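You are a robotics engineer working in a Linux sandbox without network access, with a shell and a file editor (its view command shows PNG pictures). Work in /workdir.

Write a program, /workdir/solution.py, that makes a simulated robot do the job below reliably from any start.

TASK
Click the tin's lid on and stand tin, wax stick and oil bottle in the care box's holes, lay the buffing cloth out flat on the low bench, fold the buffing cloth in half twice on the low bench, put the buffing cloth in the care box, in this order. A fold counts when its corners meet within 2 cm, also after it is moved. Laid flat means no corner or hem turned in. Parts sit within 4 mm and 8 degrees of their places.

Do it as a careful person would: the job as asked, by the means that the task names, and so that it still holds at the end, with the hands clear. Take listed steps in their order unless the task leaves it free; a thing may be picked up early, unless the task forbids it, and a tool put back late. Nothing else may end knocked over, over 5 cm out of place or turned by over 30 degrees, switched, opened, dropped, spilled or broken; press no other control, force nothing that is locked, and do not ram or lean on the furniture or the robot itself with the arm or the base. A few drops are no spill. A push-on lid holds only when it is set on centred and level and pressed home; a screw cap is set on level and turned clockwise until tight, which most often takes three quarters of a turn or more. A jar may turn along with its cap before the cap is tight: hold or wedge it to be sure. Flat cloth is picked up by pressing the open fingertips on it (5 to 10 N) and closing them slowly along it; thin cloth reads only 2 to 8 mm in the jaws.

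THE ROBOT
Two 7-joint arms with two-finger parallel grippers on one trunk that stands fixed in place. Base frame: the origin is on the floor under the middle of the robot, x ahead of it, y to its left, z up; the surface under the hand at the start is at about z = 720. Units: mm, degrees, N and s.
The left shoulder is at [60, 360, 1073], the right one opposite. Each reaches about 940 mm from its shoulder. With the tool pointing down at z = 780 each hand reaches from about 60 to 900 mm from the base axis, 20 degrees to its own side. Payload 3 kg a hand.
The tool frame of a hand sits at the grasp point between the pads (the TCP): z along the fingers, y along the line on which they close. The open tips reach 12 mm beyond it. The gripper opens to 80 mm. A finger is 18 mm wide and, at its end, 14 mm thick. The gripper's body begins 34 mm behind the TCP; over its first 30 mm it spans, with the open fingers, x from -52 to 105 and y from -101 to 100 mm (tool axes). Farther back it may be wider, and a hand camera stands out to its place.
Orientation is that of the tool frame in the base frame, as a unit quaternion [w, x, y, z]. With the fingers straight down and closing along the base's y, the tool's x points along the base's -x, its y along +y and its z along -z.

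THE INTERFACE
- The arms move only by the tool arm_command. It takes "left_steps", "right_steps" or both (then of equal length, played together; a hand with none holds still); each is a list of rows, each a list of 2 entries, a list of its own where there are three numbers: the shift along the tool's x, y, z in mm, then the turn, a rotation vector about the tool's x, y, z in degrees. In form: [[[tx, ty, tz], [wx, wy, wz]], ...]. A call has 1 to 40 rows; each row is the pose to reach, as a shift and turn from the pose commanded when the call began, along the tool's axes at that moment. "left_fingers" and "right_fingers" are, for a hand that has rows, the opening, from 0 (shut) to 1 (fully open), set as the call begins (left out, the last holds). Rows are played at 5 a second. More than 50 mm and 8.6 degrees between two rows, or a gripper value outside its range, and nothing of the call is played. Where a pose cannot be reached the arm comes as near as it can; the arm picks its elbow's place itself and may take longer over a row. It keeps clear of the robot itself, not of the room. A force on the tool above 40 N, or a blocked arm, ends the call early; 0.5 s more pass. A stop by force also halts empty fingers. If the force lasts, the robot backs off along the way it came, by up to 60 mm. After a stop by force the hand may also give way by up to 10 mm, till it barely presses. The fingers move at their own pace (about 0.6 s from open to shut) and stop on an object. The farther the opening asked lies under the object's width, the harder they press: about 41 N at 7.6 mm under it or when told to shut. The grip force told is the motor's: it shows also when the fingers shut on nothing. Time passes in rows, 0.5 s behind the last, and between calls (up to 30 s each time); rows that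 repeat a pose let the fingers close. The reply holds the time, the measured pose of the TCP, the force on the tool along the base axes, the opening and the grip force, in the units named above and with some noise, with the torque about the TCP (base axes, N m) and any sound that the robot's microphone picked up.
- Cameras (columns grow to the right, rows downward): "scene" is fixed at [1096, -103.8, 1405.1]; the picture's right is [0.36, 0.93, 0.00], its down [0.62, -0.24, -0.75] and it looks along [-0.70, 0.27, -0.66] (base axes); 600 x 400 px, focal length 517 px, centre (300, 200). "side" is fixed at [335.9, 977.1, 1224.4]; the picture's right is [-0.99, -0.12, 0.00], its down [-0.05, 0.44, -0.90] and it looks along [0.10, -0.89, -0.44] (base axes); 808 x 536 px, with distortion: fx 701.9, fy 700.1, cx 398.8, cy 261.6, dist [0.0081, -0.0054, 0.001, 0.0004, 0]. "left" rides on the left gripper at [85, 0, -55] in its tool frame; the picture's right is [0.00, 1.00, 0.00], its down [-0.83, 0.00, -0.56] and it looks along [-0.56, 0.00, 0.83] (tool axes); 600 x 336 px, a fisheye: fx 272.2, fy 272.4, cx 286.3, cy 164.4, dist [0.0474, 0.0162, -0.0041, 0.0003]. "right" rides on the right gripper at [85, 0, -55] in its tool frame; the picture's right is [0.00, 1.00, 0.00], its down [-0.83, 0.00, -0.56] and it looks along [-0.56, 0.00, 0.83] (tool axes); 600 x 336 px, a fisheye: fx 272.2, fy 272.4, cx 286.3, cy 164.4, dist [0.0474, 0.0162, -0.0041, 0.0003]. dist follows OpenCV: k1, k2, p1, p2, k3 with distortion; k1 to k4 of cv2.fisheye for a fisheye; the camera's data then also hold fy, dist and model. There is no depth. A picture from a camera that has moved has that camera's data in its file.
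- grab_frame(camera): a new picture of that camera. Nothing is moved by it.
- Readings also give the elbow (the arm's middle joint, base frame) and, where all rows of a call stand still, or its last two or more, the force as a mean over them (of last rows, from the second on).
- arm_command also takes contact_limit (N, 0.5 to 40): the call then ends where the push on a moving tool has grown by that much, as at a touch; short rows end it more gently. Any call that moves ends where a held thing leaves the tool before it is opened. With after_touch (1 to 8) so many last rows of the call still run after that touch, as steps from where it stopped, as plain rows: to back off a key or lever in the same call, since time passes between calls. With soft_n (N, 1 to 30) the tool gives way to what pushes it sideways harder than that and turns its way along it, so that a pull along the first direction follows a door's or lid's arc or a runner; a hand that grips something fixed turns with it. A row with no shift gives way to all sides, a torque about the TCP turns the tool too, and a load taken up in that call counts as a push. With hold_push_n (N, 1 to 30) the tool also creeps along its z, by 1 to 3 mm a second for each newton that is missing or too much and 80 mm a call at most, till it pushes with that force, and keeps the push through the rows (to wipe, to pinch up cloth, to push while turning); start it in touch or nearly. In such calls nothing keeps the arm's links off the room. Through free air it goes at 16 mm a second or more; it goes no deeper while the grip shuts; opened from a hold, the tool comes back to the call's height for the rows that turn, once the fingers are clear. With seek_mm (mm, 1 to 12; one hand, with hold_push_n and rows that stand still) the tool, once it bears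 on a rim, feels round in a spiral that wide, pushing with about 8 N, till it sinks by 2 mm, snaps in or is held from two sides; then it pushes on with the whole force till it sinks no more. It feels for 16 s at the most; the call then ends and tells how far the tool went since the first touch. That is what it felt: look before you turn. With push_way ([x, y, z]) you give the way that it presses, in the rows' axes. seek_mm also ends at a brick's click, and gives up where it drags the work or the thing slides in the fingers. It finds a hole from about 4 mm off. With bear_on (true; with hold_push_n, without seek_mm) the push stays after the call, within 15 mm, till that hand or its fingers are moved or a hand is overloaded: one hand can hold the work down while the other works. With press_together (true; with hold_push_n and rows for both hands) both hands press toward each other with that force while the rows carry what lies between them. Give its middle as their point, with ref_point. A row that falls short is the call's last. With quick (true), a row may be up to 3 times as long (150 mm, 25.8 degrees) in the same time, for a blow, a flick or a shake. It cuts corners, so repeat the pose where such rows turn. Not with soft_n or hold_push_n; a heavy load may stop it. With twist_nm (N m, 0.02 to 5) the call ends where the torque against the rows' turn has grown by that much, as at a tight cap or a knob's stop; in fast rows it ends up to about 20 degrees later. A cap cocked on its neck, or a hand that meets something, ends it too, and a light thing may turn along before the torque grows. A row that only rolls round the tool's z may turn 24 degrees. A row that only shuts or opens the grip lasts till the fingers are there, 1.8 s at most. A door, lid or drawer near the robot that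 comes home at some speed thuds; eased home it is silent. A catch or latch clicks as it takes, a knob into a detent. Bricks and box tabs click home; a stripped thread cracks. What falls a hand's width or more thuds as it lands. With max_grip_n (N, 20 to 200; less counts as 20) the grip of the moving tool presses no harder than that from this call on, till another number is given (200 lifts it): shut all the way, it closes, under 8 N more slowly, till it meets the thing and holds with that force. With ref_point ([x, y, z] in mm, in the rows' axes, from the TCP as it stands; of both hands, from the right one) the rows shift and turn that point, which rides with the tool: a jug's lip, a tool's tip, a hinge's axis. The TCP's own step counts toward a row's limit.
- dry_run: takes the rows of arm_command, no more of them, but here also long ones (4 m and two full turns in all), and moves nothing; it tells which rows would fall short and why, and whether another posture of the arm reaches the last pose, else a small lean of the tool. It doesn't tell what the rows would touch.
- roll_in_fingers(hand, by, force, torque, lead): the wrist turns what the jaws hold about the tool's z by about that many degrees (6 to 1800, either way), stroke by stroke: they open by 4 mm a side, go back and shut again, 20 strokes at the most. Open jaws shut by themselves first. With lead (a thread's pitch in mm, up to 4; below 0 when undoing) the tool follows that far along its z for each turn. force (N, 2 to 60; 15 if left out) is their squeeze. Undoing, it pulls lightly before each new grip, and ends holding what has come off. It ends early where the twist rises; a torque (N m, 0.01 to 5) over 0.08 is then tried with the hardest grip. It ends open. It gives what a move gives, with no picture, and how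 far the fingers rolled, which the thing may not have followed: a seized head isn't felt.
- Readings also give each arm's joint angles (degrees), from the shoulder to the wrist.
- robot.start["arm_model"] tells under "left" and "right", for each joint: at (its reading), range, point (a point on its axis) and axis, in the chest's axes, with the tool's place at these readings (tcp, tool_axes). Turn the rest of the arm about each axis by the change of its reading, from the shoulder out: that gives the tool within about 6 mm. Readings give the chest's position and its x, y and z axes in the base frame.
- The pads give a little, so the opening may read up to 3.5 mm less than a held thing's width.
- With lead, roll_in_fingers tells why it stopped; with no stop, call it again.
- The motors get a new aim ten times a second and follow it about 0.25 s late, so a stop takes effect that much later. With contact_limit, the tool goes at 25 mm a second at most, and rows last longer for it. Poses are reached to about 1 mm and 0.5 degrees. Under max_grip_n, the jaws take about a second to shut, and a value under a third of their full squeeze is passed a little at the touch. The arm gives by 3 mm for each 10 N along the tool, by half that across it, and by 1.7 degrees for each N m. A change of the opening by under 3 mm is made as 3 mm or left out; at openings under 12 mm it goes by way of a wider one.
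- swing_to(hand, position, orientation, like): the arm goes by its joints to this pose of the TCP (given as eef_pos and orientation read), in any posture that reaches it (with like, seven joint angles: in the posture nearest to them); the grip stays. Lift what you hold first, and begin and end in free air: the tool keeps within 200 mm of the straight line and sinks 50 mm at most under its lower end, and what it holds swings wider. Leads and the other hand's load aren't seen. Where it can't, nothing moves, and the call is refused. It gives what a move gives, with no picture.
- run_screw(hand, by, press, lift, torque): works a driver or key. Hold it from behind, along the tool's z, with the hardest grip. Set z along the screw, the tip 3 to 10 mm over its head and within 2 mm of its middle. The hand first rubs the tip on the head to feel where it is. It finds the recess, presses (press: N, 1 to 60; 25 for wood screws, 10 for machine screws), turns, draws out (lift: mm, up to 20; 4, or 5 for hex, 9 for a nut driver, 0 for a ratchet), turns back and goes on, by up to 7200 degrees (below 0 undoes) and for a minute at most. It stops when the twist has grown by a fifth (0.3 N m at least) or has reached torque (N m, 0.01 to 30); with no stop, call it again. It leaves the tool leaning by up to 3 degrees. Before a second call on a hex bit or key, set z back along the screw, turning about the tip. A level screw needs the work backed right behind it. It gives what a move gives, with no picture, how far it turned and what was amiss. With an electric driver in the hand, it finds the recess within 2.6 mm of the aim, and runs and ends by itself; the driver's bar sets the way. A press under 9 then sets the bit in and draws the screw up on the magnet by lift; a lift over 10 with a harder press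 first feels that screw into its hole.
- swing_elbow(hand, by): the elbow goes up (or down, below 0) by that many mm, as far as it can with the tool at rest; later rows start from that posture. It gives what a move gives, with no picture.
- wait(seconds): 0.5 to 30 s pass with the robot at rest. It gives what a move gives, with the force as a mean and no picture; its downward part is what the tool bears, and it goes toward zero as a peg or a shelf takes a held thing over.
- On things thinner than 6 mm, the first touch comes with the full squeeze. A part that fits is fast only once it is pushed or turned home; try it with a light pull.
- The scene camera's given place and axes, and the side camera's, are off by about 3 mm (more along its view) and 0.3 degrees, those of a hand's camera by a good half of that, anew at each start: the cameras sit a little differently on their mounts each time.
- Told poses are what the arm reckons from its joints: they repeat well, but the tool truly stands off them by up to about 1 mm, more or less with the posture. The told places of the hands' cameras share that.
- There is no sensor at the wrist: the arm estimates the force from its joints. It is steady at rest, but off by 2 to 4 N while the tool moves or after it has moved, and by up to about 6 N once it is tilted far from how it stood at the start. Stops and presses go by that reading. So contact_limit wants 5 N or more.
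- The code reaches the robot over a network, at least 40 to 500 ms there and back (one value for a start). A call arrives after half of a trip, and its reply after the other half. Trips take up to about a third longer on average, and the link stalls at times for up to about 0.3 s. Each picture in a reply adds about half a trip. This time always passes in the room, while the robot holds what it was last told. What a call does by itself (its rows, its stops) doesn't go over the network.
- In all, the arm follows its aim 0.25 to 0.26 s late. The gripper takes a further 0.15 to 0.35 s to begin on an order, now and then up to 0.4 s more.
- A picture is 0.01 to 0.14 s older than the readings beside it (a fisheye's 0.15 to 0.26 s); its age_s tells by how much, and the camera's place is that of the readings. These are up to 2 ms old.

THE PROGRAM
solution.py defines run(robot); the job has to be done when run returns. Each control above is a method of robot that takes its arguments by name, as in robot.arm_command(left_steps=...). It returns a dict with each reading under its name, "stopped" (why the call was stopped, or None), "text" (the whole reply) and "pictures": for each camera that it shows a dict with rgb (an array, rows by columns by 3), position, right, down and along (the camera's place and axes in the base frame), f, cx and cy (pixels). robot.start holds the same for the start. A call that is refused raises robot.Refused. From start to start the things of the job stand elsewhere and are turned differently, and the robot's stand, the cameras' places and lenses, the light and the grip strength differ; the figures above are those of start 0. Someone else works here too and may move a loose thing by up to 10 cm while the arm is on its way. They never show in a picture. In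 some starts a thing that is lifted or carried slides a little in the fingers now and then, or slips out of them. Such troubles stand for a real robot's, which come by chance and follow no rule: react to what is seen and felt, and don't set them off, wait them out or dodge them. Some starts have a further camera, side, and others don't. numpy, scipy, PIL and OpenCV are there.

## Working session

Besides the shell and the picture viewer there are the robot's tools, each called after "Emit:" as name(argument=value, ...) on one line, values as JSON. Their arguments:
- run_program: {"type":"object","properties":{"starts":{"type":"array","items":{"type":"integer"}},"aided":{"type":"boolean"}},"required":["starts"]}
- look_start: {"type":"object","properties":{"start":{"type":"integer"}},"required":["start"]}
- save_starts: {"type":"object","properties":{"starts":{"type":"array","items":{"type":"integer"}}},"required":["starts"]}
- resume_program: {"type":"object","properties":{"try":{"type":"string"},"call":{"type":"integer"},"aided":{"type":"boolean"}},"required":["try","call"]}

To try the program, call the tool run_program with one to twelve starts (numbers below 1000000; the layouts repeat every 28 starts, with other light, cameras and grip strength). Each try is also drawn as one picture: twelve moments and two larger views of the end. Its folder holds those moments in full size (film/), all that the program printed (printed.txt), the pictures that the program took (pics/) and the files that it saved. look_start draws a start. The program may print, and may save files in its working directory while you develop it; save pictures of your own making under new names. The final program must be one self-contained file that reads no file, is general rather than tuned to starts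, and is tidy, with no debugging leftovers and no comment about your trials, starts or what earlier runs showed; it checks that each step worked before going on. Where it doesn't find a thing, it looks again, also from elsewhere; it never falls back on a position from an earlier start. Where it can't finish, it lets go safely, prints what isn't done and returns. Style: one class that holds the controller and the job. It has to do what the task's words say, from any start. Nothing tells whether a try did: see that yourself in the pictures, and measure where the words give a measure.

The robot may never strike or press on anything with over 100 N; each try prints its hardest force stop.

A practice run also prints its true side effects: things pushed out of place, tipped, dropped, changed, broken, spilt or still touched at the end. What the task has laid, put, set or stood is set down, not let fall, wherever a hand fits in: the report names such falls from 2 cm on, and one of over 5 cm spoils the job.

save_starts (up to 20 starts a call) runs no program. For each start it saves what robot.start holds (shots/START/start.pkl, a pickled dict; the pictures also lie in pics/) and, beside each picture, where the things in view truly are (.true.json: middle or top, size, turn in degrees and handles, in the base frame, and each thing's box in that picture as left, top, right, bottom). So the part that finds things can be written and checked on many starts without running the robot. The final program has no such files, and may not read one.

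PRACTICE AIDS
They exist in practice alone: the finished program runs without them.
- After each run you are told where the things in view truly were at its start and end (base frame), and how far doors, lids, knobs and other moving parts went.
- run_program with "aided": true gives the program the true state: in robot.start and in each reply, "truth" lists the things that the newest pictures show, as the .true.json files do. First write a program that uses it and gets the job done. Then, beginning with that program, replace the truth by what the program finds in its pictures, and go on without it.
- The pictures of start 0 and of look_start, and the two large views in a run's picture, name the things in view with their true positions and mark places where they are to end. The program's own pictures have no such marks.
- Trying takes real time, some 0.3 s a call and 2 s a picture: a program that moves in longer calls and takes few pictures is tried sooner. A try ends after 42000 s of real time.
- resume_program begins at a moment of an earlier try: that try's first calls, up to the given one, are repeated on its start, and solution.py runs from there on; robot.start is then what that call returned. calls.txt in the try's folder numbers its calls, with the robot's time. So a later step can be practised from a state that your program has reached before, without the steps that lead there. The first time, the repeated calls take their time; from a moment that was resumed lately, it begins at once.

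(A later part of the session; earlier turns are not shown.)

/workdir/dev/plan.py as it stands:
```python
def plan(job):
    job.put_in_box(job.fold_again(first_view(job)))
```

```bash
cd /workdir; cat dev/x1.py | head -250; cat dev/xb.sh dev/xr.sh dev/build.sh dev/c6.py
```

```text
def snap(job, note, hands=('left',)):
    for hand in hands: job.picture(hand)
    log('  == %s' % note, [job.opening(h) for h in SHOULDER], dev_rel(), '#%d' % DEV.n)
def xpinch(job, poses, width, push, drift=None, slack=0):
    job.move({h: raised(p, 42) for h, p in poses.items()}, {h: raised(p, 2) for h, p in poses.items()}, step=30, fingers=dict.fromkeys(poses, width))
    job.stay(poses, 6, hold_push_n=push)
    for opening in () if drift is None else (*np.arange(width - 9, 12.5, -9), 0):
        job.attempt(job.move, {h: (at(point + drift * (width - opening) / 2, job.aim[h][0][2]), axes) for h, (point, axes) in poses.items()},
                 rest=1, fingers=dict.fromkeys(poses, float(opening)), hold_push_n=push)
    if slack:
        job.stay(poses, 2, slack, hold_push_n=push); snap(job, 'half shut')
        job.move(job.lifted(poses, 3 + push * .3), rest=1); job.stay(poses, 3, 0)
    elif job.stay(poses, 2, 0, hold_push_n=push): job.stay(poses, 2, 0, hold_push_n=push)
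    job.move(job.lifted(poses, 18), step=9, fingers=dict.fromkeys(poses, 0))
def held(job):
    tips = {h: p + 6 * a[:, 2] for h, (p, a) in job.aim.items()}
    return np.linalg.norm(tips['left'] - tips['right']), azimuth(tips['left'] - tips['right'])
def sweep(job, way, h):
    job.stay(SHOULDER, 2, 24)
    job.move(*({hand: (p + far * heading(way) + high * UP, a) for hand, (p, a) in job.aim.items()} for far, high in ((10, 10), (12 + h, 12))), step=8)
    job.move(job.lifted(SHOULDER, 60), step=20)
def xlay(job, hang, h, steep=1.06):
    span, along = held(job)
    job.move(*[job.line(at(job.aim['right'][0], z), span, along) for z in (830, 945)], step=35, rest=3)
    snap(job, 'hanging')
    end = np.array([np.clip(job.farthest(890) - 175, 440, 520), job.free_edge() + INSET, BENCH + 25])
    job.lay(end, 180, STEEP * (1, steep) * hang / 150, span)
    snap(job, 'laid')
    return end, span
def xsee(job, end, span):
    job.withdraw_right()
    middle = at(end + (68, span / 2, 0), BENCH + 4)
    corners, stray = quad(cloth_outline([job.overlook(middle - 30 * heading(90), 327)], middle, 320, 1, middle[2]))
    log('  == folded 175', sides(corners).round(), 'stray %.0f' % stray, dev_rel(), '#%d' % DEV.n)
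    return corners
def spread():
    K = np.array(true('cloth')['own_corners'], float)
    return max(np.linalg.norm(a - b) for a in K for b in K)
def fold2(job, W=80, N=8, along=2, left=17, right=9, slack=0, steep=1.06):
    log('  == fold2', W, N, along, left, right, slack, steep)
    middle = at(job.aim['left'][0] + (0, 85, 0), BENCH + 3)
    corners = quad(cloth_outline([job.picture('left')], middle, 320, 1, middle[2]))[0]
    hems = job.side_hems(corners); job.look_at_hems(hems, 2)
    xpinch(job, {h: job.hem_pose(h, hem, along, {'left': left, 'right': right}[h], BENCH + 16, 2) for h, hem in hems.items()}, W, N, slack=slack)
    snap(job, 'grip', SHOULDER)
    end, span = xlay(job, 175 - W / 2, W / 2, steep)
    sweep(job, 180, W / 2)
    return xsee(job, end, span)
def spine(job, corners, W=48, N=8, nose=-4, drift=1, roll=0, left=17, right=9, steep=1.06, how='sweep'):
    log('  == spine', W, N, nose, drift, roll, left, right, steep, how)
    hems = job.side_hems(corners[:2]); job.look_at_hems(hems, 4); onward = hems['left'][1]
    poses = {h: job.hem_pose(h, hem, W / 2 + nose, {'left': left, 'right': right}[h], BENCH + 22, 4) for h, hem in hems.items()}
    poses = {h: (p, turn(np.cross(onward, UP), roll) @ a) for h, (p, a) in poses.items()}
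    xpinch(job, poses, W, N, drift * onward if drift else None)
    snap(job, 'grip', SHOULDER)
    end, span = xlay(job, 175 - W - max(nose, 0), W / 2, steep)
    if how == 'sweep': sweep(job, 180, W / 2 + 15)
    else:
        job.stay(SHOULDER, 4, hold_push_n=6); poses = dict(job.aim)
        for opening in (*np.arange(18, W - 3, 10), W):
            job.move({h: (at(p + (6 - opening) / 2 * heading(0), job.aim[h][0][2]), a) for h, (p, a) in poses.items()}, rest=1, fingers=dict.fromkeys(poses, float(opening)), hold_push_n=6)
        job.move(job.lifted(SHOULDER, 70), step=20)
    return xsee(job, end, span)
def run(robot):
    job, s = resumed(robot)
    try: plan(job)
    except Exception: log('FATAL', traceback.format_exc()[-500:])
def fixed(job, cam):
    reply = job.robot.grab_frame(camera=cam); DEV.n += 1; DEV.truth = reply.get('truth')
    pickle.dump({'pic': reply['pictures'][cam], 'truth': DEV.truth}, open(f'p{DEV.n:03d}_snap.pkl', 'wb'))
def umbrella(job, W=48, N=8, inset=9):
    middle = at(job.aim['left'][0] + (0, 85, 0), BENCH + 3)
    corners = quad(cloth_outline([job.picture('left')], middle, 320, 1, middle[2]))[0]
    hem = job.side_hems(corners)['right']
    job.move({'left': (at((480, 420), 1000), tool(90))})
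    pose = job.hem_pose('right', hem, 0, inset, BENCH + 16, 2)
    job.move({'right': raised(pose, 108)})
    xpinch(job, {'right': pose}, W, N); snap(job, 'grip', ['right'])
    top = at((560, 130), 1150)
    job.move({'right': (pose[0] + (0, 50, 150), pose[1])}, {'right': (top, tool(270))}, step=30, rest=4); snap(job, 'hang', ['right'])
    fixed(job, 'scene')
    def view(az, dist=260):
        axes = tool(az, 56, az + 180); point = top - (0, 0, 150)
        job.move({'left': (point - axes @ (dist * CAMERA_ALONG + CAMERA_AT), axes)}, rest=1, fingers={'left': 80}); snap(job, 'view %d' % az)
    view(90); job.attempt(view, 135)
    for side in (225, 180):
        job.move({'right': (top, tool(side))}, rest=3); snap(job, 'turned', ['right']); job.attempt(view, 90); fixed(job, 'scene')
    job.move({'right': (top, tool(180, 27, 180))}, rest=3); snap(job, 'tilted', ['right']); snap(job, 'tilted'); fixed(job, 'scene')
def take_end(job, corners, W, face, N=8, drift=0, roll=0, left=17, right=9, layers=2):
    """face: where the outer finger's inner face lies, inside (+) the near edge"""
    log('  == take_end', W, face, N, drift, roll, left, right)
    hems = job.side_hems(corners[:2]); job.look_at_hems(hems, layers); onward = hems['left'][1]
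    poses = {h: job.hem_pose(h, hem, W / 2 + face, {'left': left, 'right': right}[h], BENCH + 12 + 2 * layers, layers) for h, hem in hems.items()}
    poses = {h: (p, turn(np.cross(onward, UP), roll) @ a) for h, (p, a) in poses.items()}
    xpinch(job, poses, W, N, drift * onward if drift else None)
    snap(job, 'grip', SHOULDER)
    return {h: job.aim[h][0][1] - hems[h][2][0][1] for h in SHOULDER}
def first_view(job):
    middle = at(job.aim['left'][0] + (0, 85, 0), BENCH + 3)
    return quad(cloth_outline([job.picture('left')], middle, 320, 1, middle[2]))[0]
def cfold(job, W=48, face=6, N=8, drift=0, roll=0, left=17, right=9, back=28, how='press', xe=370):
    offs = take_end(job, first_view(job), W, face, N, drift, roll, left, right)
    span, along = held(job); y = job.aim['right'][0][1]
    hang = 350 - W - face + 12; upper = hang - 178
    job.move(*[job.line(at((x, y), z), span) for x, z in ((420, 830), (500, 960), (520, BENCH + hang + 25))], step=35)
    job.lay(np.array([xe + 175, y, BENCH + upper]), 0, [(195, 205), (170, 185), (154, 146), (108, 118), (58, 73), (20, 25), (0, 0)], span)
    job.stay(SHOULDER, 1)
    log('  == lower half', dev_rel())
    ends = {}
    for h, toward in (('right', 225), ('left', 135)):
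        guess = at((xe, job.aim[h][0][1]), BENCH + 2)
        ends[h] = corner(cloth_outline([job.picture(h)], guess, 90, 1), toward).point
    log('  == ends', ends['right'].round(), ends['left'].round(), np.array(true('cloth')['own_corners']).astype(int).tolist())
    held_axes = {h: job.aim[h][1] for h in SHOULDER}
    def leg(above, before): return {h: job.reaching(h, at(ends[h] + (back + before, offs[h], 0), BENCH + 22 + above), 90 if h == 'left' else 270, 18 * (h == 'right')) for h in SHOULDER}
    job.move(leg(upper - 30, 110), leg(upper - 55, 60), leg(25, 18), leg(0, 0), step=20, rest=1)
    snap(job, 'over', SHOULDER)
    end = job.aim['right'][0] - (back - 20, 0, 0)
    if how == 'press':
        job.stay(SHOULDER, 5, hold_push_n=6); job.stay(SHOULDER, 2, W); snap(job, 'opened'); job.move(job.lifted(SHOULDER, 70), step=20)
    else: job.let_go(list(SHOULDER), 30)
    snap(job, 'released', SHOULDER)
    return xsee(job, end, span)
def where(job, note, cam='left'):
    job.picture(cam); K = np.array(true('cloth')['own_corners'], float); p = job.aim['left'][0]
    log('  == %s' % note, p.round(), (K - (p[0], p[1], 720)).astype(int).tolist(), '#%d' % DEV.n)
def touchdowns(job, paths, W=48, face=6):
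    take_end(job, first_view(job), W, face)
    span, along = held(job); y = job.aim['right'][0][1]; hang = 350 - W - face + 12
    job.move(*[job.line(at((x, y), z), span) for x, z in ((420, 830), (500, 960), (520, BENCH + hang + 45))], step=35)
    for path, step in paths:
        log('  == path', path, step)
        job.move(job.line(at((350, y), BENCH + hang + 40), span), step=35, rest=2); where(job, 'hang'); fixed(job, 'scene')
        job.move(*[job.line(at((350 + dx, y), BENCH + hang - drop), span) for drop, dx in path[:-2]], step=step); where(job, 'touch')
        job.move(*[job.line(at((350 + dx, y), BENCH + hang - drop), span) for drop, dx in path[-2:]], step=25); where(job, 'laid')
        job.move(job.line(at((450, y), BENCH + hang + 45), span), step=35)
def dfold(job, W=48, face=6, N=8, drift=0, roll=0, left=17, right=9, short=50, z=24, drag=0, opening=70, sweep=0):
    log('  == dfold', W, face, 'short', short, 'z', z, 'drag', drag, 'opening', opening, 'sweep', sweep)
    corners = first_view(job)
    offs = take_end(job, corners, W, face, N, drift, roll, left, right)
    span, along = held(job); x0, y = job.aim['right'][0][:2]
    upper = 175 - W - face + 12
    if drag:
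        job.move(job.line(at((x0, y), BENCH + 60), span), job.line(at((x0 + 150 - drag - 100, y), BENCH + upper + 10), span), step=20)
    job.move(job.line(at((x0 + 130 - drag, y), BENCH + upper + 5), span), step=20, rest=1)
    log('  == lifted', dev_rel())
    ends = {}
    for h, toward, k in (('right', 315, 3), ('left', 45, 2)):
        ends[h] = corner(cloth_outline([job.picture(h)], corners[k] - (drag + 15, 0, 0), 90, 1), toward).point
    log('  == ends', ends['right'].round(), ends['left'].round(), np.array(true('cloth')['own_corners']).astype(int).tolist())
    def leg(above, before): return {h: job.reaching(h, at(ends[h] + (-short - before, offs[h], 0), BENCH + z + above), 90 if h == 'left' else 270, 18 * (h == 'right')) for h in SHOULDER}
    job.move(leg(upper - 40, 80), leg(35, 25), leg(0, 0), step=20, rest=1)
    snap(job, 'over', SHOULDER)
    end = job.aim['right'][0] + (short - 150, 0, 0)
    job.stay(SHOULDER, 3, opening); snap(job, 'opened')
    if sweep: job.move({h: (p + (sweep, 0, 4), a) for h, (p, a) in job.aim.items()}, step=10)
    job.move(job.lifted(SHOULDER, 70), step=20)
    snap(job, 'released', SHOULDER)
    return xsee(job, end, span)
def efold(job, W=34, face=-4, N=8, roll=4, left=19, right=18, short=35, z=26, far=540, opening=44, sweep=50, drift=1, apex=(160, 139), low=22):
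    log('  == efold', W, face, 'short', short, 'z', z, 'far', far, 'opening', opening, 'sweep', sweep, 'apex', apex, 'right', right)
    corners = first_view(job)
    offs = take_end(job, corners, W, face, N, drift, roll, left, right)
    span, along = held(job); x0, y = job.aim['right'][0][:2]
    far = min(far, x0 + 315)
    high = np.interp(far - x0, (150, 191, 240, 266, 298, 320), (240, 200, 145, 110, 60, 20))
    job.move(job.line(at((x0, y), BENCH + 12 + high), span), job.line(at((far - 175, y), BENCH + 12 + 125), span), step=20, rest=1)
    log('  == lifted', dev_rel())
    end = corner(cloth_outline([job.picture('left')], at((far, corners[2][1]), BENCH + 2), 110, 1), 45).point
    other = corner(cloth_outline([job.picture('right')], at((far, corners[3][1]), BENCH + 8), 110, 1, BENCH + 8), 315).point
    log('  == ends', other.round(), end.round(), np.array(true('cloth')['own_corners']).astype(int).tolist())
    def leg(before, above): return job.line(at(end + (-before, offs['left'] - span, 0), BENCH + 12 + above), span)
    job.move(leg(*apex), leg(95, 80), leg(short + 20, z + 9), leg(short, z - 12), step=18, rest=1)
    snap(job, 'over', SHOULDER)
    place = job.aim['right'][0] + (short - 150, 0, 0)
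    job.stay(SHOULDER, 3, opening); snap(job, 'opened')
    if sweep:
        job.move(leg(short - 8, low - 12), leg(short - sweep, low - 12), step=10); snap(job, 'swept')
        job.stay(SHOULDER, 4, hold_push_n=5)
    job.move(job.lifted(SHOULDER, 70), step=20)
    snap(job, 'released', SHOULDER)
    return xsee(job, place, span)
def obox(job, corners, W=44, face=-4, N=8, roll=6, left=20, right=18, z=24, opening=44, how='lift', xe=62):
    log('  == obox', W, face, N, roll, left, right, z, opening, how)
    job.move({'left': job.reaching('left', at(corners[2], 950), 90), 'right': (at((430, job.bench[1] - 20), 1020), tool(260))})
    across = unit(corners[1] - corners[0] + corners[2] - corners[3]); back = -np.cross(across, UP)
    hems = {'right': (across, back, [corners[3]]), 'left': (-across, back, [corners[2]])}
    job.move({h: raised(job.hem_pose(h, hem, 25, 20, BENCH, 4), 108) for h, hem in hems.items()}, rest=2, fingers=dict.fromkeys(hems, 60))
    job.raise_elbows()
    for h, (inward, onward, ends) in hems.items():
        ends[0] = corner(cloth_outline([job.picture(h)], ends[0], 75, 1, BENCH + 6), azimuth(-onward - inward)).point
    log('  == ends', hems['right'][2][0].round(), hems['left'][2][0].round(), np.array(true('cloth')['own_corners']).astype(int).tolist())
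    poses = {h: job.hem_pose(h, hem, W / 2 + face, {'left': left, 'right': right}[h], BENCH + 20, 4) for h, hem in hems.items()}
    poses = {h: (p, turn(np.cross(back, UP), roll) @ a) for h, (p, a) in poses.items()}
    xpinch(job, poses, W, N, back)
    snap(job, 'grip', SHOULDER)
    span, along = held(job)
    end, yaw = job.in_box(xe, -42 - span / 2, FLOOR + z), azimuth(job.box.axes[:, 0])
    first = [job.line(at(job.aim['right'][0] + (x, 0, 0), zz), span, along) for x, zz in ((-40, 830), (-80, 1025))]
    first.append(job.line(at(end - STEEP[0, 1] * heading(yaw), 1025), span, yaw + 90))
    job.lay(end, yaw, STEEP * (140 / 150, 0.9), span, yaw + 90, first)
    snap(job, 'laid', SHOULDER)
    job.stay(SHOULDER, 3, opening); snap(job, 'opened')
    job.move(job.lifted(SHOULDER, 70), step=20)
    snap(job, 'released', SHOULDER)
    job.move(job.lifted(SHOULDER, 70)); job.move({'left': (at((500, job.bench[1] + 450), 1050), tool(110))}); job.unwind('right')
    middle = job.in_box(0, -39, FLOOR + 4)
    corners, stray = quad(cloth_outline([job.overlook(middle - 30 * heading(270), 327, 270, 'right')], middle, 320, 1, middle[2]))
    log('  == boxed', sides(corners).round(), 'stray %.0f' % stray, dev_rel(), '#%d' % DEV.n)
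def gfold(job, W=34, face=-4, N=8, roll=4, left=19, right=18, short=35, z=26, far=540, opening=44, irons=(), dy=0, hands=('left', 'right'), tilt=0):
    log('  == gfold', W, face, 'short', short, 'z', z, 'opening', opening, 'left', left, 'right', right, hands, 'tilt', tilt)
    corners = first_view(job)
    hems = {h: hem for h, hem in job.side_hems(corners[:2]).items() if h in hands}; job.look_at_hems(hems, 2); onward = hems['left'][1]
    poses = {h: job.hem_pose(h, hem, W / 2 + face, {'left': left, 'right': right}[h], BENCH + 16, 2) for h, hem in hems.items()}
    poses = {h: (p, turn(np.cross(onward, UP), roll) @ a) for h, (p, a) in poses.items()}
    xpinch(job, poses, W, N, onward); snap(job, 'grip', ())
    off = job.aim['left'][0][1] - hems['left'][2][0][1]
    if len(hands) > 1: span = held(job)[0]; line = lambda p: job.line(p - (0, span, 0), span)
    else: line = lambda p: {'left': job.reaching('left', p, 90)}
    x0, y = job.aim['left'][0][:2]
    far = min(far, x0 + 315)
    high = np.interp(far - x0, (150, 191, 240, 266, 298, 320), (240, 200, 145, 110, 60, 20))
    job.move(line(at((x0, y), BENCH + 12 + high)), line(at((far - 175, y), BENCH + 12 + 125)), step=20, rest=1)
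    end = corner(cloth_outline([job.picture('left')], at((far, corners[2][1]), BENCH + 2), 110, 1), 45).point
    log('  == end', end.round(), np.array(true('cloth')['own_corners']).astype(int).tolist())
    def leg(before, above, lean=0):
        return {h: (p, turn((0, 1, 0), lean) @ a) for h, (p, a) in line(at(end + (-before, off + dy, 0), BENCH + 12 + above)).items()}
    job.move(leg(160, 139), leg(95, 80), leg(short + 20, z + 9, tilt), leg(short, z - 12, tilt), step=18, rest=1)
    snap(job, 'over', hands)
    job.stay(hands, 3, opening); snap(job, 'opened', hands)
    job.move(job.lifted(hands, 50), step=20); snap(job, 'lifted', hands)
    for path in irons:
        job.move(leg(path[0][0], 45), rest=1, fingers=dict.fromkeys(hands, 0))
        job.move(*(leg(*p) for p in path), step=8)
        job.stay(hands, 5, hold_push_n=6); snap(job, 'pressed', ())
        job.move(job.lifted(hands, 60), step=20, rest=1, fingers=dict.fromkeys(hands, 0)); snap(job, 'ironed', hands)
    if len(hands) > 1: job.withdraw_right()
    middle = at(end - (87, 87, 0), BENCH + 4)
    corners, stray = quad(cloth_outline([job.overlook(middle - 30 * heading(90), 327)], middle, 320, 1, middle[2]))
    log('  == folded 175', sides(corners).round(), 'stray %.0f' % stray, dev_rel(), '#%d' % DEV.n)
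    return corners
def pinches(job, cases, inset=75):
    corners = first_view(job); end = corners[1]
    for W, face, roll, drift, N in cases:
        job.move({'left': (at(end + (15, -60, 0), BENCH + 130), tool(90))}, rest=2, fingers={'left': 70})
        outline = cloth_outline([job.picture('left')], end + (20, -60, 0), 110, 1)
        end = corner(outline, 135).point
        near = outline[(abs(outline[:, 1] - end[1] + inset) < 12) & (outline[:, 0] < end[0] + 40)]
        edge = at(near.mean(0), BENCH + 16)
#!/bin/bash
# xb.sh 'python body of plan(job)'
cd /workdir; printf 'def plan(job):\n    %s\n' "$1" > dev/plan.py; dev/build.sh dev/known.py dev/x1.py dev/plan.py
#!/bin/bash
cd /workdir; for d in $(ls -d runs/* | tail -${1:-1}); do echo $d; grep -E -A${2:-0} "  == |FATAL|ERROR" $d/log.txt | grep -v '^--' | sed -e 's/TRUE spread//' -e 's/  == //' | cut -c1-150; done
#!/bin/bash
# usage: build.sh main.py   (dev build)
cd /workdir; cat src/[a-y]_*.py src/z_dev.py "$@" > solution.py; python -m py_compile solution.py

def run(robot):
    import os, re, random
    m = re.search(r'start(\d+)', os.getcwd()); v = int(m.group(1)) if m else int(os.environ.get('V', 0))
    k = STARTS.index(v) if v in STARTS else v
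    DEV.k = k - 5; DEV.spread = 36; DEV.j = k * 5
    def vary():
        DEV.k += 5; j = DEV.k
        DEV.w2 = (52, 58)[j % 2]; DEV.slow = j // 2 % 2; DEV.path1 = ('taut', 'steep')[(j // 4 + j) % 2]; DEV.leave1 = ('flat', 'sweep')[j % 3 == 2]
        DEV.leave2 = ('sweep', 'none', 'flat')[j % 3]
        log('  == variant', {k: x for k, x in vars(DEV).items() if k in ('w2', 'slow', 'path1', 'leave1', 'leave2')})
    def spine():
        DEV.j += 1; j = DEV.j
        DEV.w3, DEV.drift = ((36, 0), (30, 1), (28, 0), (40, 1))[j % 4]
        was = DEV.leave2
        DEV.leave2 = ('sweep', 'none', 'flat')[j % 3]; DEV.leave3 = ('flat', 'none')[j % 3 == 1]
        log('  == spine after', was, 'w3', DEV.w3, 'drift', DEV.drift, 'leave', DEV.leave2, DEV.leave3)
    def practise(corners):
        for _ in range(int(os.environ.get('REPS', 3))):
            enough(); spine()
            corners = job.lay_quartered(*job.take_spine(corners))
        spine(); log('  == to box')
        return corners
    def enough():
        if time.time() - DEV.t > LIMIT: raise TimeoutError('time')
    DEV.enough, DEV.vary, DEV.practise = enough, vary, practise
    job = CareBoxJob(robot)
    try:
        job.take_stock()
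        if not os.environ.get('NORIGID'):
            job.persist(job.close_tin)
            for name in HOLES: job.persist(job.stow, name)
    except Exception as e:
        log('FATAL', traceback.format_exc()[-500:])
        job.load = None; job.attempt(job.recover)
    DEV.cloth = 1
    try:
        for _ in range(int(os.environ.get('ROUNDS', 9))):
            job.pack_cloth(); log('  == boxed')
            job.park('right')
    except TimeoutError:
        log('FATAL time')
    except Exception as e:
        log('FATAL', traceback.format_exc()[-600:])
    job.free_hands()
STARTS = [196, 198, 200, 202, 204, 205, 207, 209, 213, 216, 218, 222]
LIMIT = 8400
```

```bash
cd /workdir; cat src/g_rigid.py
```

```text
    # ---------------------------------------------------------------- finding the box and the things

    def in_box(self, x, y, z):
        return self.box.middle + self.box.axes @ (x, y, z)

    def seat(self, name):
        return self.in_box(*HOLES[name][:2], FLOOR + height(name) / 2)

    def in_hole(self, name, pose):
        return name in HOLES and tilt(pose) < 1 and np.linalg.norm(pose.middle - self.seat(name)) < 5

    def find_box(self):
        """Finds the box, and how far the left camera sits off its told place; tells whether the box has been moved."""
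        self.park('right')
        old = self.box
        stowed = [name for name, pose in self.things.items() if self.in_hole(name, pose)]
        targets = [(540, 60), (540, -120), (560, 240), (660, 60), (440, 0)]
        for target in [None, old.middle + (30, 80, 0), *targets] if old else targets:
            box = old if target is None else spot_box(self.overlook(at(target, INSERT), 440, 180))
            if not box:
                continue
            over = box.middle + box.axes @ (5, 116, INSERT + 150 + (60 if self.load else 0))
            box, error, contrast = fit_box([self.look('left', (over, tool(side))) for side in (235, 145, 55)], box)
            log('box', box.middle.round(1), round(azimuth(box.axes[:, 0]), 1), 'camera', error.round(1), 'contrast %.2f' % contrast)  #D
            if contrast > 0.5:
                self.box = box
                self.bench = at(box.middle, BENCH) if old is None else self.bench
                self.camera_error['left'] += error
                self.things.update({name: SimpleNamespace(middle=self.seat(name), axes=box.axes) for name in stowed})
                return old is None or np.linalg.norm(box.middle - old.middle) > 5
        raise RuntimeError('the care box was not found')

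    def box_in_place(self, picture):
        box, _, contrast = fit_box([picture], self.box)
        shift = box.middle + 116 * box.axes[:, 1] - self.in_box(0, 116, 0)
        log('    box check', shift.round(1), 'contrast %.2f' % contrast)  #D
        return contrast > 0.3 and np.linalg.norm(shift) < 5

    def survey(self, names, around=None):
        """Looks for things from three sides: all over the board and the bench, or close round a point."""
        self.rise('left', 880)
        self.unwind('left')
        if around is None:
            views = [(self.in_box(-20, 200, BOARD), 320, 90, 30), (self.in_box(0, 200, BOARD), 320, 180, 30),
                     (self.in_box(50, 150, BOARD), 430, 180, 0)]
        else:
            views = [(around, 260, 80, 15), (around, 260, 190, 15), (around, 280, 135, -10),
                     (around, 300, 180, 35), (around, 300, 120, 35)]
        poses = [pose for pose in (self.viewpoint(*view) for view in views) if at_ease('left', pose)][:3]
        pictures = [self.look('left', pose) for pose in poses if self.can_follow('left', [pose])][::-1]
        for name in names:
            self.things.pop(name, None)
        for name in sorted(names, key=list(PROFILES).index):
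            pose = search(name, pictures, self.box, self.things) if len(pictures) > 1 else None
            dev_thing(self, name, pose, 'survey')  #D
            if pose and pose.match > (0.5 if name == 'lid' else 0.08):
                self.things[name] = pose

    def find(self, name):
        """Makes sure that a thing's place is known; unless it stands upright, it is looked at from close by."""
        for around in (None, self.in_box(-60, 330, BOARD), self.in_box(200, 200, BOARD), self.in_box(0, 0, BOARD)):
            if name not in self.things:
                self.survey([name], around)
        if name in self.things and tilt(self.things[name]) > 1:
            self.survey([name], self.things[name].middle)
        if name not in self.things:
            raise RuntimeError(f'the {name} was not found')
        return self.things[name]

    def confirm(self, name, picture):
        """Refits a thing in a close picture, and tells how far it moved; forgets it if it is no longer there."""
        old = self.things.pop(name)
        middle, spread = old.middle, np.array([4, 4, 0, 0, 0, 8])
        if tilt(old) < 1:
            middle = at(middle, terrain(self.box, outside(name, old)).max() + height(name) / 2)
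        above = RIM - 4 if self.in_hole(name, old) else 0
        pose = climb(matcher(name, [picture], 4, self.things, above=above), middle, old.axes, spread)
        pose = climb(matcher(name, [picture], 1.5, self.things, above=above), pose.middle, pose.axes, spread / 4, 8, 30)
        dev_thing(self, name, pose, 'confirm')  #D
        if pose.match < (0.6 if name == 'lid' else 0.15):
            raise RuntimeError(f'the {name} is no longer in its place')
        self.things[name] = pose
        return np.linalg.norm(pose.middle - old.middle)

    def obstacles(self, name, pose, ground):
        """Points of what stands round a pose, but for the named thing and the ground that it rests on."""
        points = grid(pose[0] - 250, pose[0] + 250, 0, 3).reshape(-1, 3)
        points[:, 2] = terrain(self.box, points)
        level = points[:, 2] <= ground + 1
        points[level & (np.linalg.norm(points[:, :2] - pose[0][:2], axis=1) < 75), 2] -= 10
        keep = ~level | (np.arange(len(points)) % 7 == 0)
        return np.vstack([points[keep]] + [outside(other, p) for other, p in self.things.items() if other != name])

    def choose(self, hand, name, poses, width, ground, before=(), enough=8):
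        """Of some poses, the first that is clear enough of all else and in reach; failing that, the clearest."""
        gaps = [min(hand_gap(pose, width, self.obstacles(name, pose, ground)), enough) for pose in poses]
        order = [k for k in np.argsort(np.negative(gaps), kind='stable') if gaps[k] > 0.5 and at_ease(hand, poses[k])]
        for k in order[:10]:
            if self.can_follow(hand, [*before, raised(poses[k], 100), poses[k]]):
                log('   chose', k, 'gap %.1f' % gaps[k], 'side %.0f' % twist(hand, *poses[k])[1])  #D
                return poses[k]
        return None

    # ---------------------------------------------------------------- picking and placing

    def grip_poses(self, name, lean=0):
        """Ways to take a thing: from above if it stands, else across it with the hand leaning toward its top."""
        thing = self.things[name]
        axis = thing.axes[:, 2]
        if tilt(thing) < 1:
            point = thing.middle + (GRIP_HEIGHT[name] - height(name) / 2) * UP
            sides = np.arange(45, 300, 15.0) if name != 'stick' else azimuth(thing.axes[:, 0]) + np.arange(0, 360, 90)
            return [(point, tool(side)) for side in sorted(sides, key=lambda side: abs(wrap(side - 165)))]
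        point = thing.middle + axis * (height(name) / 2 - (12 if squat(name) else 18))
        point[2] = max(point[2], outside(name, thing)[:, 2].min() + 14.5 + 9 * np.sin(np.radians(lean)))
        return [(point, tool(azimuth(axis) + flip, lean, azimuth(-axis))) for flip in (0, 180)]

    def ground_under(self, name):
        return terrain(self.box, outside(name, self.things[name])).min()

    def pick(self, hand, name, grip):
        """Takes a thing by the given pose, which follows the thing if a last look shows it a little elsewhere."""
        width = 2 * radius(name)
        self.rise(hand, 865)
        hover = raised(grip, max(outside(name, self.things[name])[:, 2].max() + 45 - grip[0][2], 60))
        self.move({hand: (at(grip[0], max(hover[0][2], 865)), grip[1])}, {hand: hover}, rest=2, fingers={hand: 80})
        old = self.things[name]
        if self.confirm(name, self.picture(hand)) > 12:
            raise RuntimeError(f'the {name} has been moved')
        thing = self.things[name]
        spin = thing.axes @ old.axes.T if name == 'stick' or tilt(thing) > 1 else np.eye(3)
        grip = thing.middle + spin @ (grip[0] - old.middle), spin @ grip[1]
        self.settle(hand, raised(grip, 32), fingers={hand: min(width + 18, 80)})
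        if self.move({hand: grip}, step=8, contact_limit=8):
            self.things.pop(name)
            raise RuntimeError(f'the fingers met something on the way to the {name}')
        self.stay([hand], 3, 0)
        del self.things[name]
        if abs(self.opening(hand) - width + 1) > 5:
            raise RuntimeError(f'the {name} is not in the fingers')
        position, axes = self.pose(hand)
        middle = (thing.middle - position) @ axes * (1, 0, 1)
        self.load = SimpleNamespace(name=name, hand=hand, middle=middle, axes=axes.T @ thing.axes)

    def holding_at(self, middle, axes):
        """The hand's pose, turned as given, that puts the middle of its load at a point."""
        return middle - axes @ self.load.middle, axes

    def carry(self, pose, over=0):
        """Carries the load to a pose, clear of what stands on the way."""
        hand, name = self.load.hand, self.load.name
        start = self.aim[hand]
        way = np.linspace(start[0], pose[0], 20)
        tops = [outside(other, thing)[:, 2].max() for other, thing in self.things.items()
                if np.linalg.norm(way[:, :2] - thing.middle[:2], axis=1).min() < 85]
        z = max(max([RIM, *tops]) + 14 + GRIP_HEIGHT[name], 820, start[0][2] + over)
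        self.move({hand: (at(start[0], z), start[1])}, {hand: (at(pose[0], max(z, pose[0][2])), pose[1])},
                  {hand: pose}, step=30, rest=2)

    def release(self, spare=20):
        hand, self.load = self.load.hand, None
        self.stay([hand], 2, min(self.opening(hand) + spare, 80))
        position, axes = self.aim[hand]
        self.move({hand: (position - 35 * axes[:, 2], axes)}, step=12)

    def set_down(self, pose):
        """Sets the load down at a pose, by touch, and lets go."""
        hand, name = self.load.hand, self.load.name
        self.carry(raised(pose, 15))
        self.move({hand: raised(pose, -12)}, step=4, contact_limit=6)
        position, axes = self.pose(hand)
        self.things[name] = SimpleNamespace(middle=position + axes @ self.load.middle, axes=axes @ self.load.axes)
        self.release()

    def free_spots(self, name):
        """Places on the bench in front of the board that the left hand reaches with ease."""
        spots = [self.in_box(x, y, BENCH) for x in (215, 245, 275) for y in (150, 200, 100, 50, 0, -50)]
        spots = [spot for spot in spots if np.linalg.norm(spot[:2] - SHOULDER['left']) < 775
                 and all(np.linalg.norm(spot[:2] - p.middle[:2]) > 90 for o, p in self.things.items() if o != name)]
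        return sorted(spots, key=lambda spot: np.linalg.norm(spot[:2] - SHOULDER['left']) > 730)

    def resting_poses(self, name, grip, lean, sides):
        """Poses of a hand with this grip that rest the thing on a free spot, leaning as given toward each side."""
        thing = self.things[name]
        axis = thing.axes[:, 2]
        spin = azimuth(axis) if tilt(thing) > 1 else azimuth(grip[1][:, 0])
        tip = turn(heading(spin + 90), lean - tilt(thing))
        lowest = ((outside(name, thing) - grip[0]) @ tip.T)[:, 2].min()
        poses = []
        for spot in self.free_spots(name):
            for side in sides:
                change = turn(UP, side - spin) @ tip
                poses.append((at(spot + change @ (grip[0] - thing.middle), BENCH - lowest), change @ grip[1]))
        return poses

    def stand_up(self, name):
        """Moves a thing to a free spot: upright if a hand can manage that, else lying so that it can next time."""
        slope, width, ground = tilt(self.things[name]), 2 * radius(name) + 18, self.ground_under(name)
        rock = 22 if squat(name) else 0
        if slope < 50:
            ways = [(hand, min(slope, lean), 0, range(55, 415, 45)) for hand in SHOULDER for lean in (30, 15, 0)]
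        else:
            ways = [('left', 24, rock, (55, 40, 70)), ('left', 0, 90, (55,)), ('right', 0, 90, (55, 145, 190))]
        self.unwind('left')
        for hand, lean, end_lean, sides in ways:
            if hand == 'right':
                self.park('left')
            for option in self.grip_poses(name, lean)[:1 if end_lean < 90 < 2 * slope else 6]:
                grip = self.choose(hand, name, [option], width, ground, enough=3)
                rest = grip and self.choose(hand, name, self.resting_poses(name, grip, end_lean, sides), width, BENCH,
                                            [raised(grip, 100)])
                if rest:
                    self.pick(hand, name, grip)
                    self.set_down(rest)
                    if hand == 'right':
                        self.park(hand)
                    return self.survey([name], self.things[name].middle)
        self.things.pop(name)
        raise RuntimeError(f'no hand can get at the {name}')

    def standing(self, name, firmly=False):
        """Has a thing stand upright in the left hand's reach, and if asked wholly on one level, as it must to be pressed on."""
        for _ in range(4):
            thing = self.find(name)
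            ring = thing.middle + (radius(name) - 2) * np.array([heading(a) for a in range(0, 360, 20)])
            handy = at_ease('left', (at(thing.middle, 880), tool(180)))
            if tilt(thing) < 1 and handy and not (firmly and np.ptp(terrain(self.box, ring)) > 0):
                return
            self.stand_up(name)
        raise RuntimeError(f'the {name} does not stand')

    def take(self, name):
        self.unwind('left')
        grip = self.choose('left', name, self.grip_poses(name), 2 * radius(name) + 18, self.ground_under(name))
        if grip is None:
            self.things.pop(name)
            raise RuntimeError(f'the left hand cannot get at the {name}')
        self.pick('left', name, grip)

    def put_aside(self):
        """Sets the load down on a free spot, turned as it is."""
        hand, name = self.load.hand, self.load.name
        axes = self.aim[hand][1]
        lowest = outside(name, SimpleNamespace(middle=0, axes=axes @ self.load.axes))[:, 2].min()
        poses = [self.holding_at(at(spot, BENCH - lowest), axes) for spot in self.free_spots(name)]
        pose = self.choose(hand, name, poses, 2 * radius(name) + 18, BENCH)
        if pose is None:
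            raise RuntimeError(f'there is no free spot for the {name}')
        self.set_down(pose)

    # ---------------------------------------------------------------- lid, tin, wax stick and bottle

    def over_tin(self, axes):
        """The hand's pose, turned as given, with the lid in it home on the tin."""
        rise = height('tin') - height('open tin') / 2 - height('lid') / 2
        return self.holding_at(self.things['open tin'].middle + rise * UP, axes)

    def press_lid(self, home):
        """Sets the lid on, feels for the rim if it sits high, and presses; tells whether it clicked."""
        self.settle('left', raised(home, 16))
        self.sounds = ''
        self.move({'left': raised(home, -6)}, step=3, contact_limit=6)
        log('   lid touch', (self.pose('left')[0] - home[0]).round(1))  #D
        touch = self.pose('left')[0][2]
        if touch > home[0][2] + 4:
            self.stay(['left'], 3, hold_push_n=10, seek_mm=4)
            log('   lid seek', (self.pose('left')[0] - home[0]).round(1))  #D
        if 'snap' not in self.sounds and self.pose('left')[0][2] < max(home[0][2] + 6.5, touch - 4):
            self.stay(['left'], 8, hold_push_n=30)
            if 'snap' not in self.sounds:
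                self.move({'left': raised(self.aim['left'], -16)}, step=1, contact_limit=40)
        log('   lid pressed', (self.pose('left')[0] - home[0]).round(1), self.sounds)  #D
        return 'snap' in self.sounds

    def close_tin(self):
        """Clicks the lid on, and is left holding the shut tin by it."""
        self.standing('open tin', firmly=True)
        self.standing('lid')
        self.take('lid')
        side = azimuth(self.aim['left'][1][:, 0])
        sides = sorted(np.arange(45, 300, 15.0), key=lambda s: abs(wrap(s - side)))
        home = self.choose('left', 'open tin', [self.over_tin(tool(s)) for s in sides], 70, BOARD)
        if home is None:
            raise RuntimeError('the lid cannot be brought over the tin')
        for shift in (0, 2.5, -2.5):
            self.carry(raised(home, 70))
            if self.confirm('open tin', self.picture('left')) > 12:
                raise RuntimeError('the tin has been moved')
            home = self.over_tin(home[1])
            if self.press_lid((home[0] + shift * home[1][:, 0], home[1])):
                position, axes = self.pose('left')
                self.load.name, self.lid_on = 'tin', True
                self.load.middle = (self.things.pop('open tin').middle + 2 * UP - position) @ axes * (1, 0, 1)
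                self.load.middle[2] = GRIP_HEIGHT['tin'] - height('tin') / 2
                return self.move({'left': raised(self.aim['left'], 30)})
        raise RuntimeError('the lid did not click')

    def over_hole(self, name):
        """The hand's pose with its load in the hole."""
        axes = self.aim['left'][1]
        if name == 'stick':
            spins = wrap(azimuth(self.box.axes[:, 0]) - azimuth((axes @ self.load.axes)[:, 0]) + np.arange(0, 360, 90))
        else:
            spins = np.arange(-180, 180, 6.0)
        poses = [self.holding_at(self.seat(name), turn(UP, spin) @ axes) for spin in sorted(spins, key=abs)]
        home = self.choose('left', name, poses, self.opening('left') + 7, FLOOR, enough=3)
        if home is None:
            raise RuntimeError(f'the {name} cannot be brought over its hole')
        return home

    def stow(self, name):
        """Stands a thing in its hole."""
        if not self.load:
            if self.in_hole(name, self.find(name)):
                return
            self.standing(name)
            self.take(name)
        home, depth = self.over_hole(name), INSERT - FLOOR
        self.carry(raised(home, depth + 30))
        if not self.box_in_place(self.picture('left')):
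            self.rise('left', 950)
            self.take_stock()
            home = self.over_hole(name)
            self.carry(raised(home, depth + 30))
        self.settle('left', raised(home, depth + 6))
        self.move({'left': raised(home, -6)}, step=3, contact_limit=6)
        log('   insert', name, (self.pose('left')[0] - home[0]).round(1))  #D
        if self.pose('left')[0][2] > home[0][2] + 5:
            self.stay(['left'], 3, hold_push_n=8, seek_mm=4)
            log('   seek', name, (self.pose('left')[0] - home[0]).round(1))  #D
        if self.pose('left')[0][2] > home[0][2] + 10:
            raise RuntimeError(f'the {name} did not go into its hole')
        self.things[name] = SimpleNamespace(middle=self.seat(name), axes=self.box.axes)
        self.release(7)
        self.move({'left': raised(home, 70)}, rest=2, fingers={'left': 80})
        self.confirm(name, self.picture('left'))
        if not self.in_hole(name, self.things[name]):
            del self.things[name]
            raise RuntimeError(f'the {name} does not stand in its hole')
```

```bash
cd /workdir; cat src/e_sheet.py; cat src/c_geom.py src/c_geom2.py; sed -n 250,300p dev/x1.py; grep -n "def resumed" -A22 dev/known.py | cut -c1-200
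```

```text
def largest_patch(mask):
    """The pixels (column, row) round the largest patch of a mask."""
    mask = cv2.morphologyEx(mask.astype(np.uint8), cv2.MORPH_OPEN, np.ones((3, 3), np.uint8))
    contours = cv2.findContours(mask, cv2.RETR_EXTERNAL, cv2.CHAIN_APPROX_NONE)[0]
    contour = max(contours, key=cv2.contourArea, default=None)
    if contour is None or cv2.contourArea(contour) < 300:
        raise RuntimeError('the cloth is not to be seen')
    return contour[:, 0]


def cloth_outline(pictures, middle, reach, step, z=BENCH + 2):
    """The outline of the cloth on a level plane, within some reach of a point. Later pictures count for more."""
    plane = grid(middle[:2] - reach, middle[:2] + reach, z, step)
    votes = sum(3 ** k * sample(evidence(picture, 'cloth'), project(picture, plane)) for k, picture in enumerate(pictures))
    columns, rows = largest_patch(votes > 0).T
    return plane[rows, columns]


def area(outline):
    return cv2.contourArea(outline[:, :2].astype(np.float32))


def corner(outline, toward):
    """The point of an outline that sticks out most toward an azimuth, and whether it is a clean right angle."""
    around = np.roll(outline, -np.argmax(outline @ heading(toward)), 0)
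    tip, hems, offsets = around[0], [], []
    for side in (around, around[::-1]):
        distance = np.linalg.norm(side - tip, axis=1)
        points = side[np.argmax(distance > 10):np.argmax(distance > 55)]
        if len(points) < 5:
            return SimpleNamespace(point=tip, clean=False)
        hem = unit(points[-3:].mean(0) - points[:3].mean(0))
        hems.append(hem)
        offsets.append(abs(np.cross(points - tip, hem)[:, 2]).max())
    log('    corner', tip[:2].round(), 'angle %.0f' % np.degrees(np.arccos(hems[0] @ hems[1])), np.round(offsets, 1))  #D
    return SimpleNamespace(point=tip, clean=abs(hems[0] @ hems[1]) < 0.3 and max(offsets) < 7)


def corner_spread(outline, toward):
    """How far apart the corners of the plies lie; they make steps where the outline sticks out toward an azimuth."""
    tip = outline[np.argmax(outline @ heading(toward))]
    near = outline[np.linalg.norm(outline - tip, axis=1) < 45]
    first, last = (near[np.argmax(near @ heading(toward + side))] for side in (-31, 31))
    return np.linalg.norm(first - last)


def quad(outline):
    """The four corners of a sheet (near right, near left, far left, far right), and how far its hems stray."""
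    yaw = wrap(cv2.minAreaRect(outline[:, :2].astype(np.float32))[2], 90)
    corners = np.array([outline[np.argmax(outline @ heading(yaw + side))] for side in (225, 135, 45, 315)])
    polygon = corners[:, :2].astype(np.float32)
    return corners, max(abs(cv2.pointPolygonTest(polygon, (float(x), float(y)), True)) for x, y, _ in outline[::3])


def sides(corners):
    """Lengths of the near, left, far and right sides."""
    return np.linalg.norm(np.roll(corners, -1, 0) - corners, axis=1)


def taut(hang, travel):
    """The way down that keeps a hanging cloth taut, level at first and steep at last: height over the end, distance to it."""
    return [(t * (hang + 15), t * t * travel) for t in np.linspace(1, 0, 7)]


def lowest_sight(picture):
    """The line of sight to the lowest tip of the hanging cloth."""
    pixels = largest_patch(evidence(picture, 'cloth') > 0)
    matrix = np.array([[picture['f'], 0, picture['cx']], [0, picture['fy'], picture['cy']], [0, 0, 1]])
    flat = cv2.fisheye.undistortPoints(pixels[None].astype(float), matrix, np.array(picture['dist'], float))[0]
    sights = flat @ np.array([picture['right'], picture['down']]) + picture['along']
    return unit(sights[np.argmin(sights[:, 2] / np.hypot(sights[:, 0], sights[:, 1]))])


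def meeting(origins, sights):
    """The point nearest to some lines, and how far it is off them."""
    across = np.eye(3) - np.einsum('ij,ik->ijk', sights, sights)
    point = np.linalg.solve(across.sum(0), np.einsum('ijk,ik->j', across, origins))
    return point, np.linalg.norm(np.einsum('ijk,ik->ij', across, point - origins), axis=1).max()


def unit(v):
    return np.asarray(v, float) / np.linalg.norm(v)


def turn(axis, degrees):
    return Rotation.from_rotvec(unit(axis) * degrees, degrees=True).as_matrix()


def heading(degrees):
    return np.array([np.cos(np.radians(degrees)), np.sin(np.radians(degrees)), 0.0])


def azimuth(v):
    return np.degrees(np.arctan2(v[1], v[0]))


def wrap(degrees, period=360):
    return (degrees + period / 2) % period - period / 2


def angle_between(a, b):
    return np.degrees(Rotation.from_matrix(a.T @ b).magnitude())


def at(xy, z):
    return np.array([xy[0], xy[1], z], float)


def tool(camera_side, lean=0.0, toward=None):
    """Fingers down with the camera toward an azimuth; the tips then lean toward another (default: the same)."""
    down = np.column_stack([heading(camera_side), heading(camera_side - 90), -UP])
    return turn(heading((camera_side if toward is None else toward) - 90), lean) @ down


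def project(picture, points):
    """Pixels (column, row) of points in a hand camera's fisheye picture."""
    axes = np.array([picture['right'], picture['down'], picture['along']], np.float32)
    c = (points - picture['position']).astype(np.float32) @ axes.T
    r = np.hypot(c[..., 0], c[..., 1]) + 1e-6
    t = np.arctan2(r, c[..., 2])
    k1, k2, k3, k4 = (float(k) for k in picture['dist'])
    t2 = t * t
    s = t * (1 + t2 * (k1 + t2 * (k2 + t2 * (k3 + t2 * k4)))) / r
    return np.stack([picture['cx'] + picture['f'] * c[..., 0] * s, picture['cy'] + picture['fy'] * c[..., 1] * s], -1)


def sample(image, pixels):
    return cv2.remap(image, pixels.astype(np.float32), None, cv2.INTER_LINEAR)


def grid(low, high, z, step):
    """Points of a level plane; rows run along x and columns along y."""
    x, y = np.meshgrid(np.arange(low[0], high[0], step), np.arange(low[1], high[1], step), indexing='ij')
    return np.stack([x, y, np.full(x.shape, float(z))], -1)


def twist(hand, position, axes):
    """Splits a tool's turn into its lean (a rotation vector) and its camera's azimuth, unwound as the wrist needs."""
    normal = np.cross(-UP, axes[:, 2])
    lean = normal / max(np.linalg.norm(normal), 1e-9) * np.degrees(np.arccos(np.clip(-axes[2, 2], -1, 1)))
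    side = azimuth(Rotation.from_rotvec(-lean, degrees=True).apply(axes[:, 0]))
    middle = wrist_middle(hand, position)
    return lean, middle + wrap(side - middle)


def wrist_middle(hand, position):
    """The camera's azimuth with the last joint in the middle of its range."""
    return azimuth(position[:2] - SHOULDER[hand]) + (135 if hand == 'left' else 225)


def extension(hand, pose):
    """How far the wrist stands from the shoulder; the arm works well from about 230 to 710 mm."""
    back = pose[0] - 207 * pose[1][:, 2] - at(SHOULDER[hand], 1073)
    along = back @ pose[1][:, 2]
    return np.hypot(along, np.linalg.norm(back - along * pose[1][:, 2]) - 88)


def at_ease(hand, pose):
    return 230 < extension(hand, pose) < 712 and abs(twist(hand, *pose)[1] - wrist_middle(hand, pose[0])) < 150


def rows_needed(hand, start, end, step, pace):
    (lean0, side0), (lean1, side1) = twist(hand, *start), twist(hand, *end)
    degrees = np.linalg.norm(lean1 - lean0) + abs(side1 - side0)
    return max(1, int(np.ceil(max(np.linalg.norm(end[0] - start[0]) / step, degrees / pace))))


def between(hand, start, end, count):
    (lean0, side0), (lean1, side1) = twist(hand, *start), twist(hand, *end)
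    return [(start[0] + t * (end[0] - start[0]),
             Rotation.from_rotvec(lean0 + t * (lean1 - lean0), degrees=True).as_matrix()
             @ tool(side0 + t * (side1 - side0))) for t in np.arange(1, count + 1) / count]


def raised(pose, by):
    return pose[0] + by * UP, pose[1]


def hand_gap(pose, opening, points):
    """The least distance between some points and the hand, which is taken as a few boxes."""
    half = opening / 2
    boxes = np.array([[(-23, 0, -100), (23, 101, -34)], [(-52, 0, -84), (-22, 17, -44)],
                      [(72, 0, -85), (112, 22, -47)], [(-55, 0, -280), (55, 55, -100)],
                      [(-9, half, -12), (9, half + 14, 12)], [(-11, half, -34), (11, half + 27, -12)]])
    local = (points - pose[0]) @ pose[1]
    local[:, 1] = abs(local[:, 1])
    beyond = np.maximum(np.maximum(boxes[:, :1] - local, local - boxes[:, 1:]), 0)
    return np.linalg.norm(beyond, axis=2).min()
        edge = at(near.mean(0), BENCH + 16)
        pose = edge + (W / 2 + face, 0, 0), turn((0, -1, 0), roll) @ tool(90)
        xpinch(job, {'left': pose}, W, N, drift * heading(0) if drift else None)
        job.move(job.lifted(['left'], 30), rest=1)
        snap(job, 'grip %s %s %s %s %s edge %s' % (W, face, roll, drift, N, edge[:2].round()))
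        job.move(job.lifted(['left'], -44), step=15); job.let_go(['left'], 50)
def filmed(job, poses, width, plies):
    if plies == 2: return job.pinch(poses, width)
    job.press_on(poses, width); snap(job, 'pressed z %.1f' % job.pose('left')[0][2])
    for o in (width - 8, width - 16, width - 24):
        job.attempt(job.stay, poses, 2, o, hold_push_n=8); snap(job, 'step z %.1f' % job.pose('left')[0][2])
    if job.stay(poses, 2, 0, hold_push_n=8): job.stay(poses, 2, 0, hold_push_n=8)
    snap(job, 'shut z %.1f' % job.pose('left')[0][2])
    job.move(job.lifted(poses, 18), step=9, fingers=dict.fromkeys(poses, 0))
3:def resumed(robot):
4-    import os, re
5-    s = int(re.search(r'start(\d+)', os.getcwd()).group(1)); k = KNOWN[s]
6-    job = CareBoxJob.__new__(CareBoxJob)
7-    job.robot, job.reading = robot, robot.start
8-    if 'left_eef_pos' not in robot.start: job.reading = robot.wait(seconds=0.5)
9-    job.aim = {h: job.pose(h) for h in SHOULDER}
10-    job.white = {h: np.array(k['white'].get(h, k['white']['left']), np.float32) for h in SHOULDER}
11-    job.camera_error = {'left': np.array(k['cam']), 'right': np.zeros(2)}
12-    job.box = SimpleNamespace(middle=np.array(k['box']), axes=turn(UP, k['yaw'])); job.bench = at(job.box.middle, BENCH)
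13-    job.things = {n: SimpleNamespace(middle=job.seat(n), axes=job.box.axes) for n in HOLES}
14-    job.load, job.sounds, job.lid_on = None, '', True
15-    DEV.cloth = 1
16-    return job, s
```

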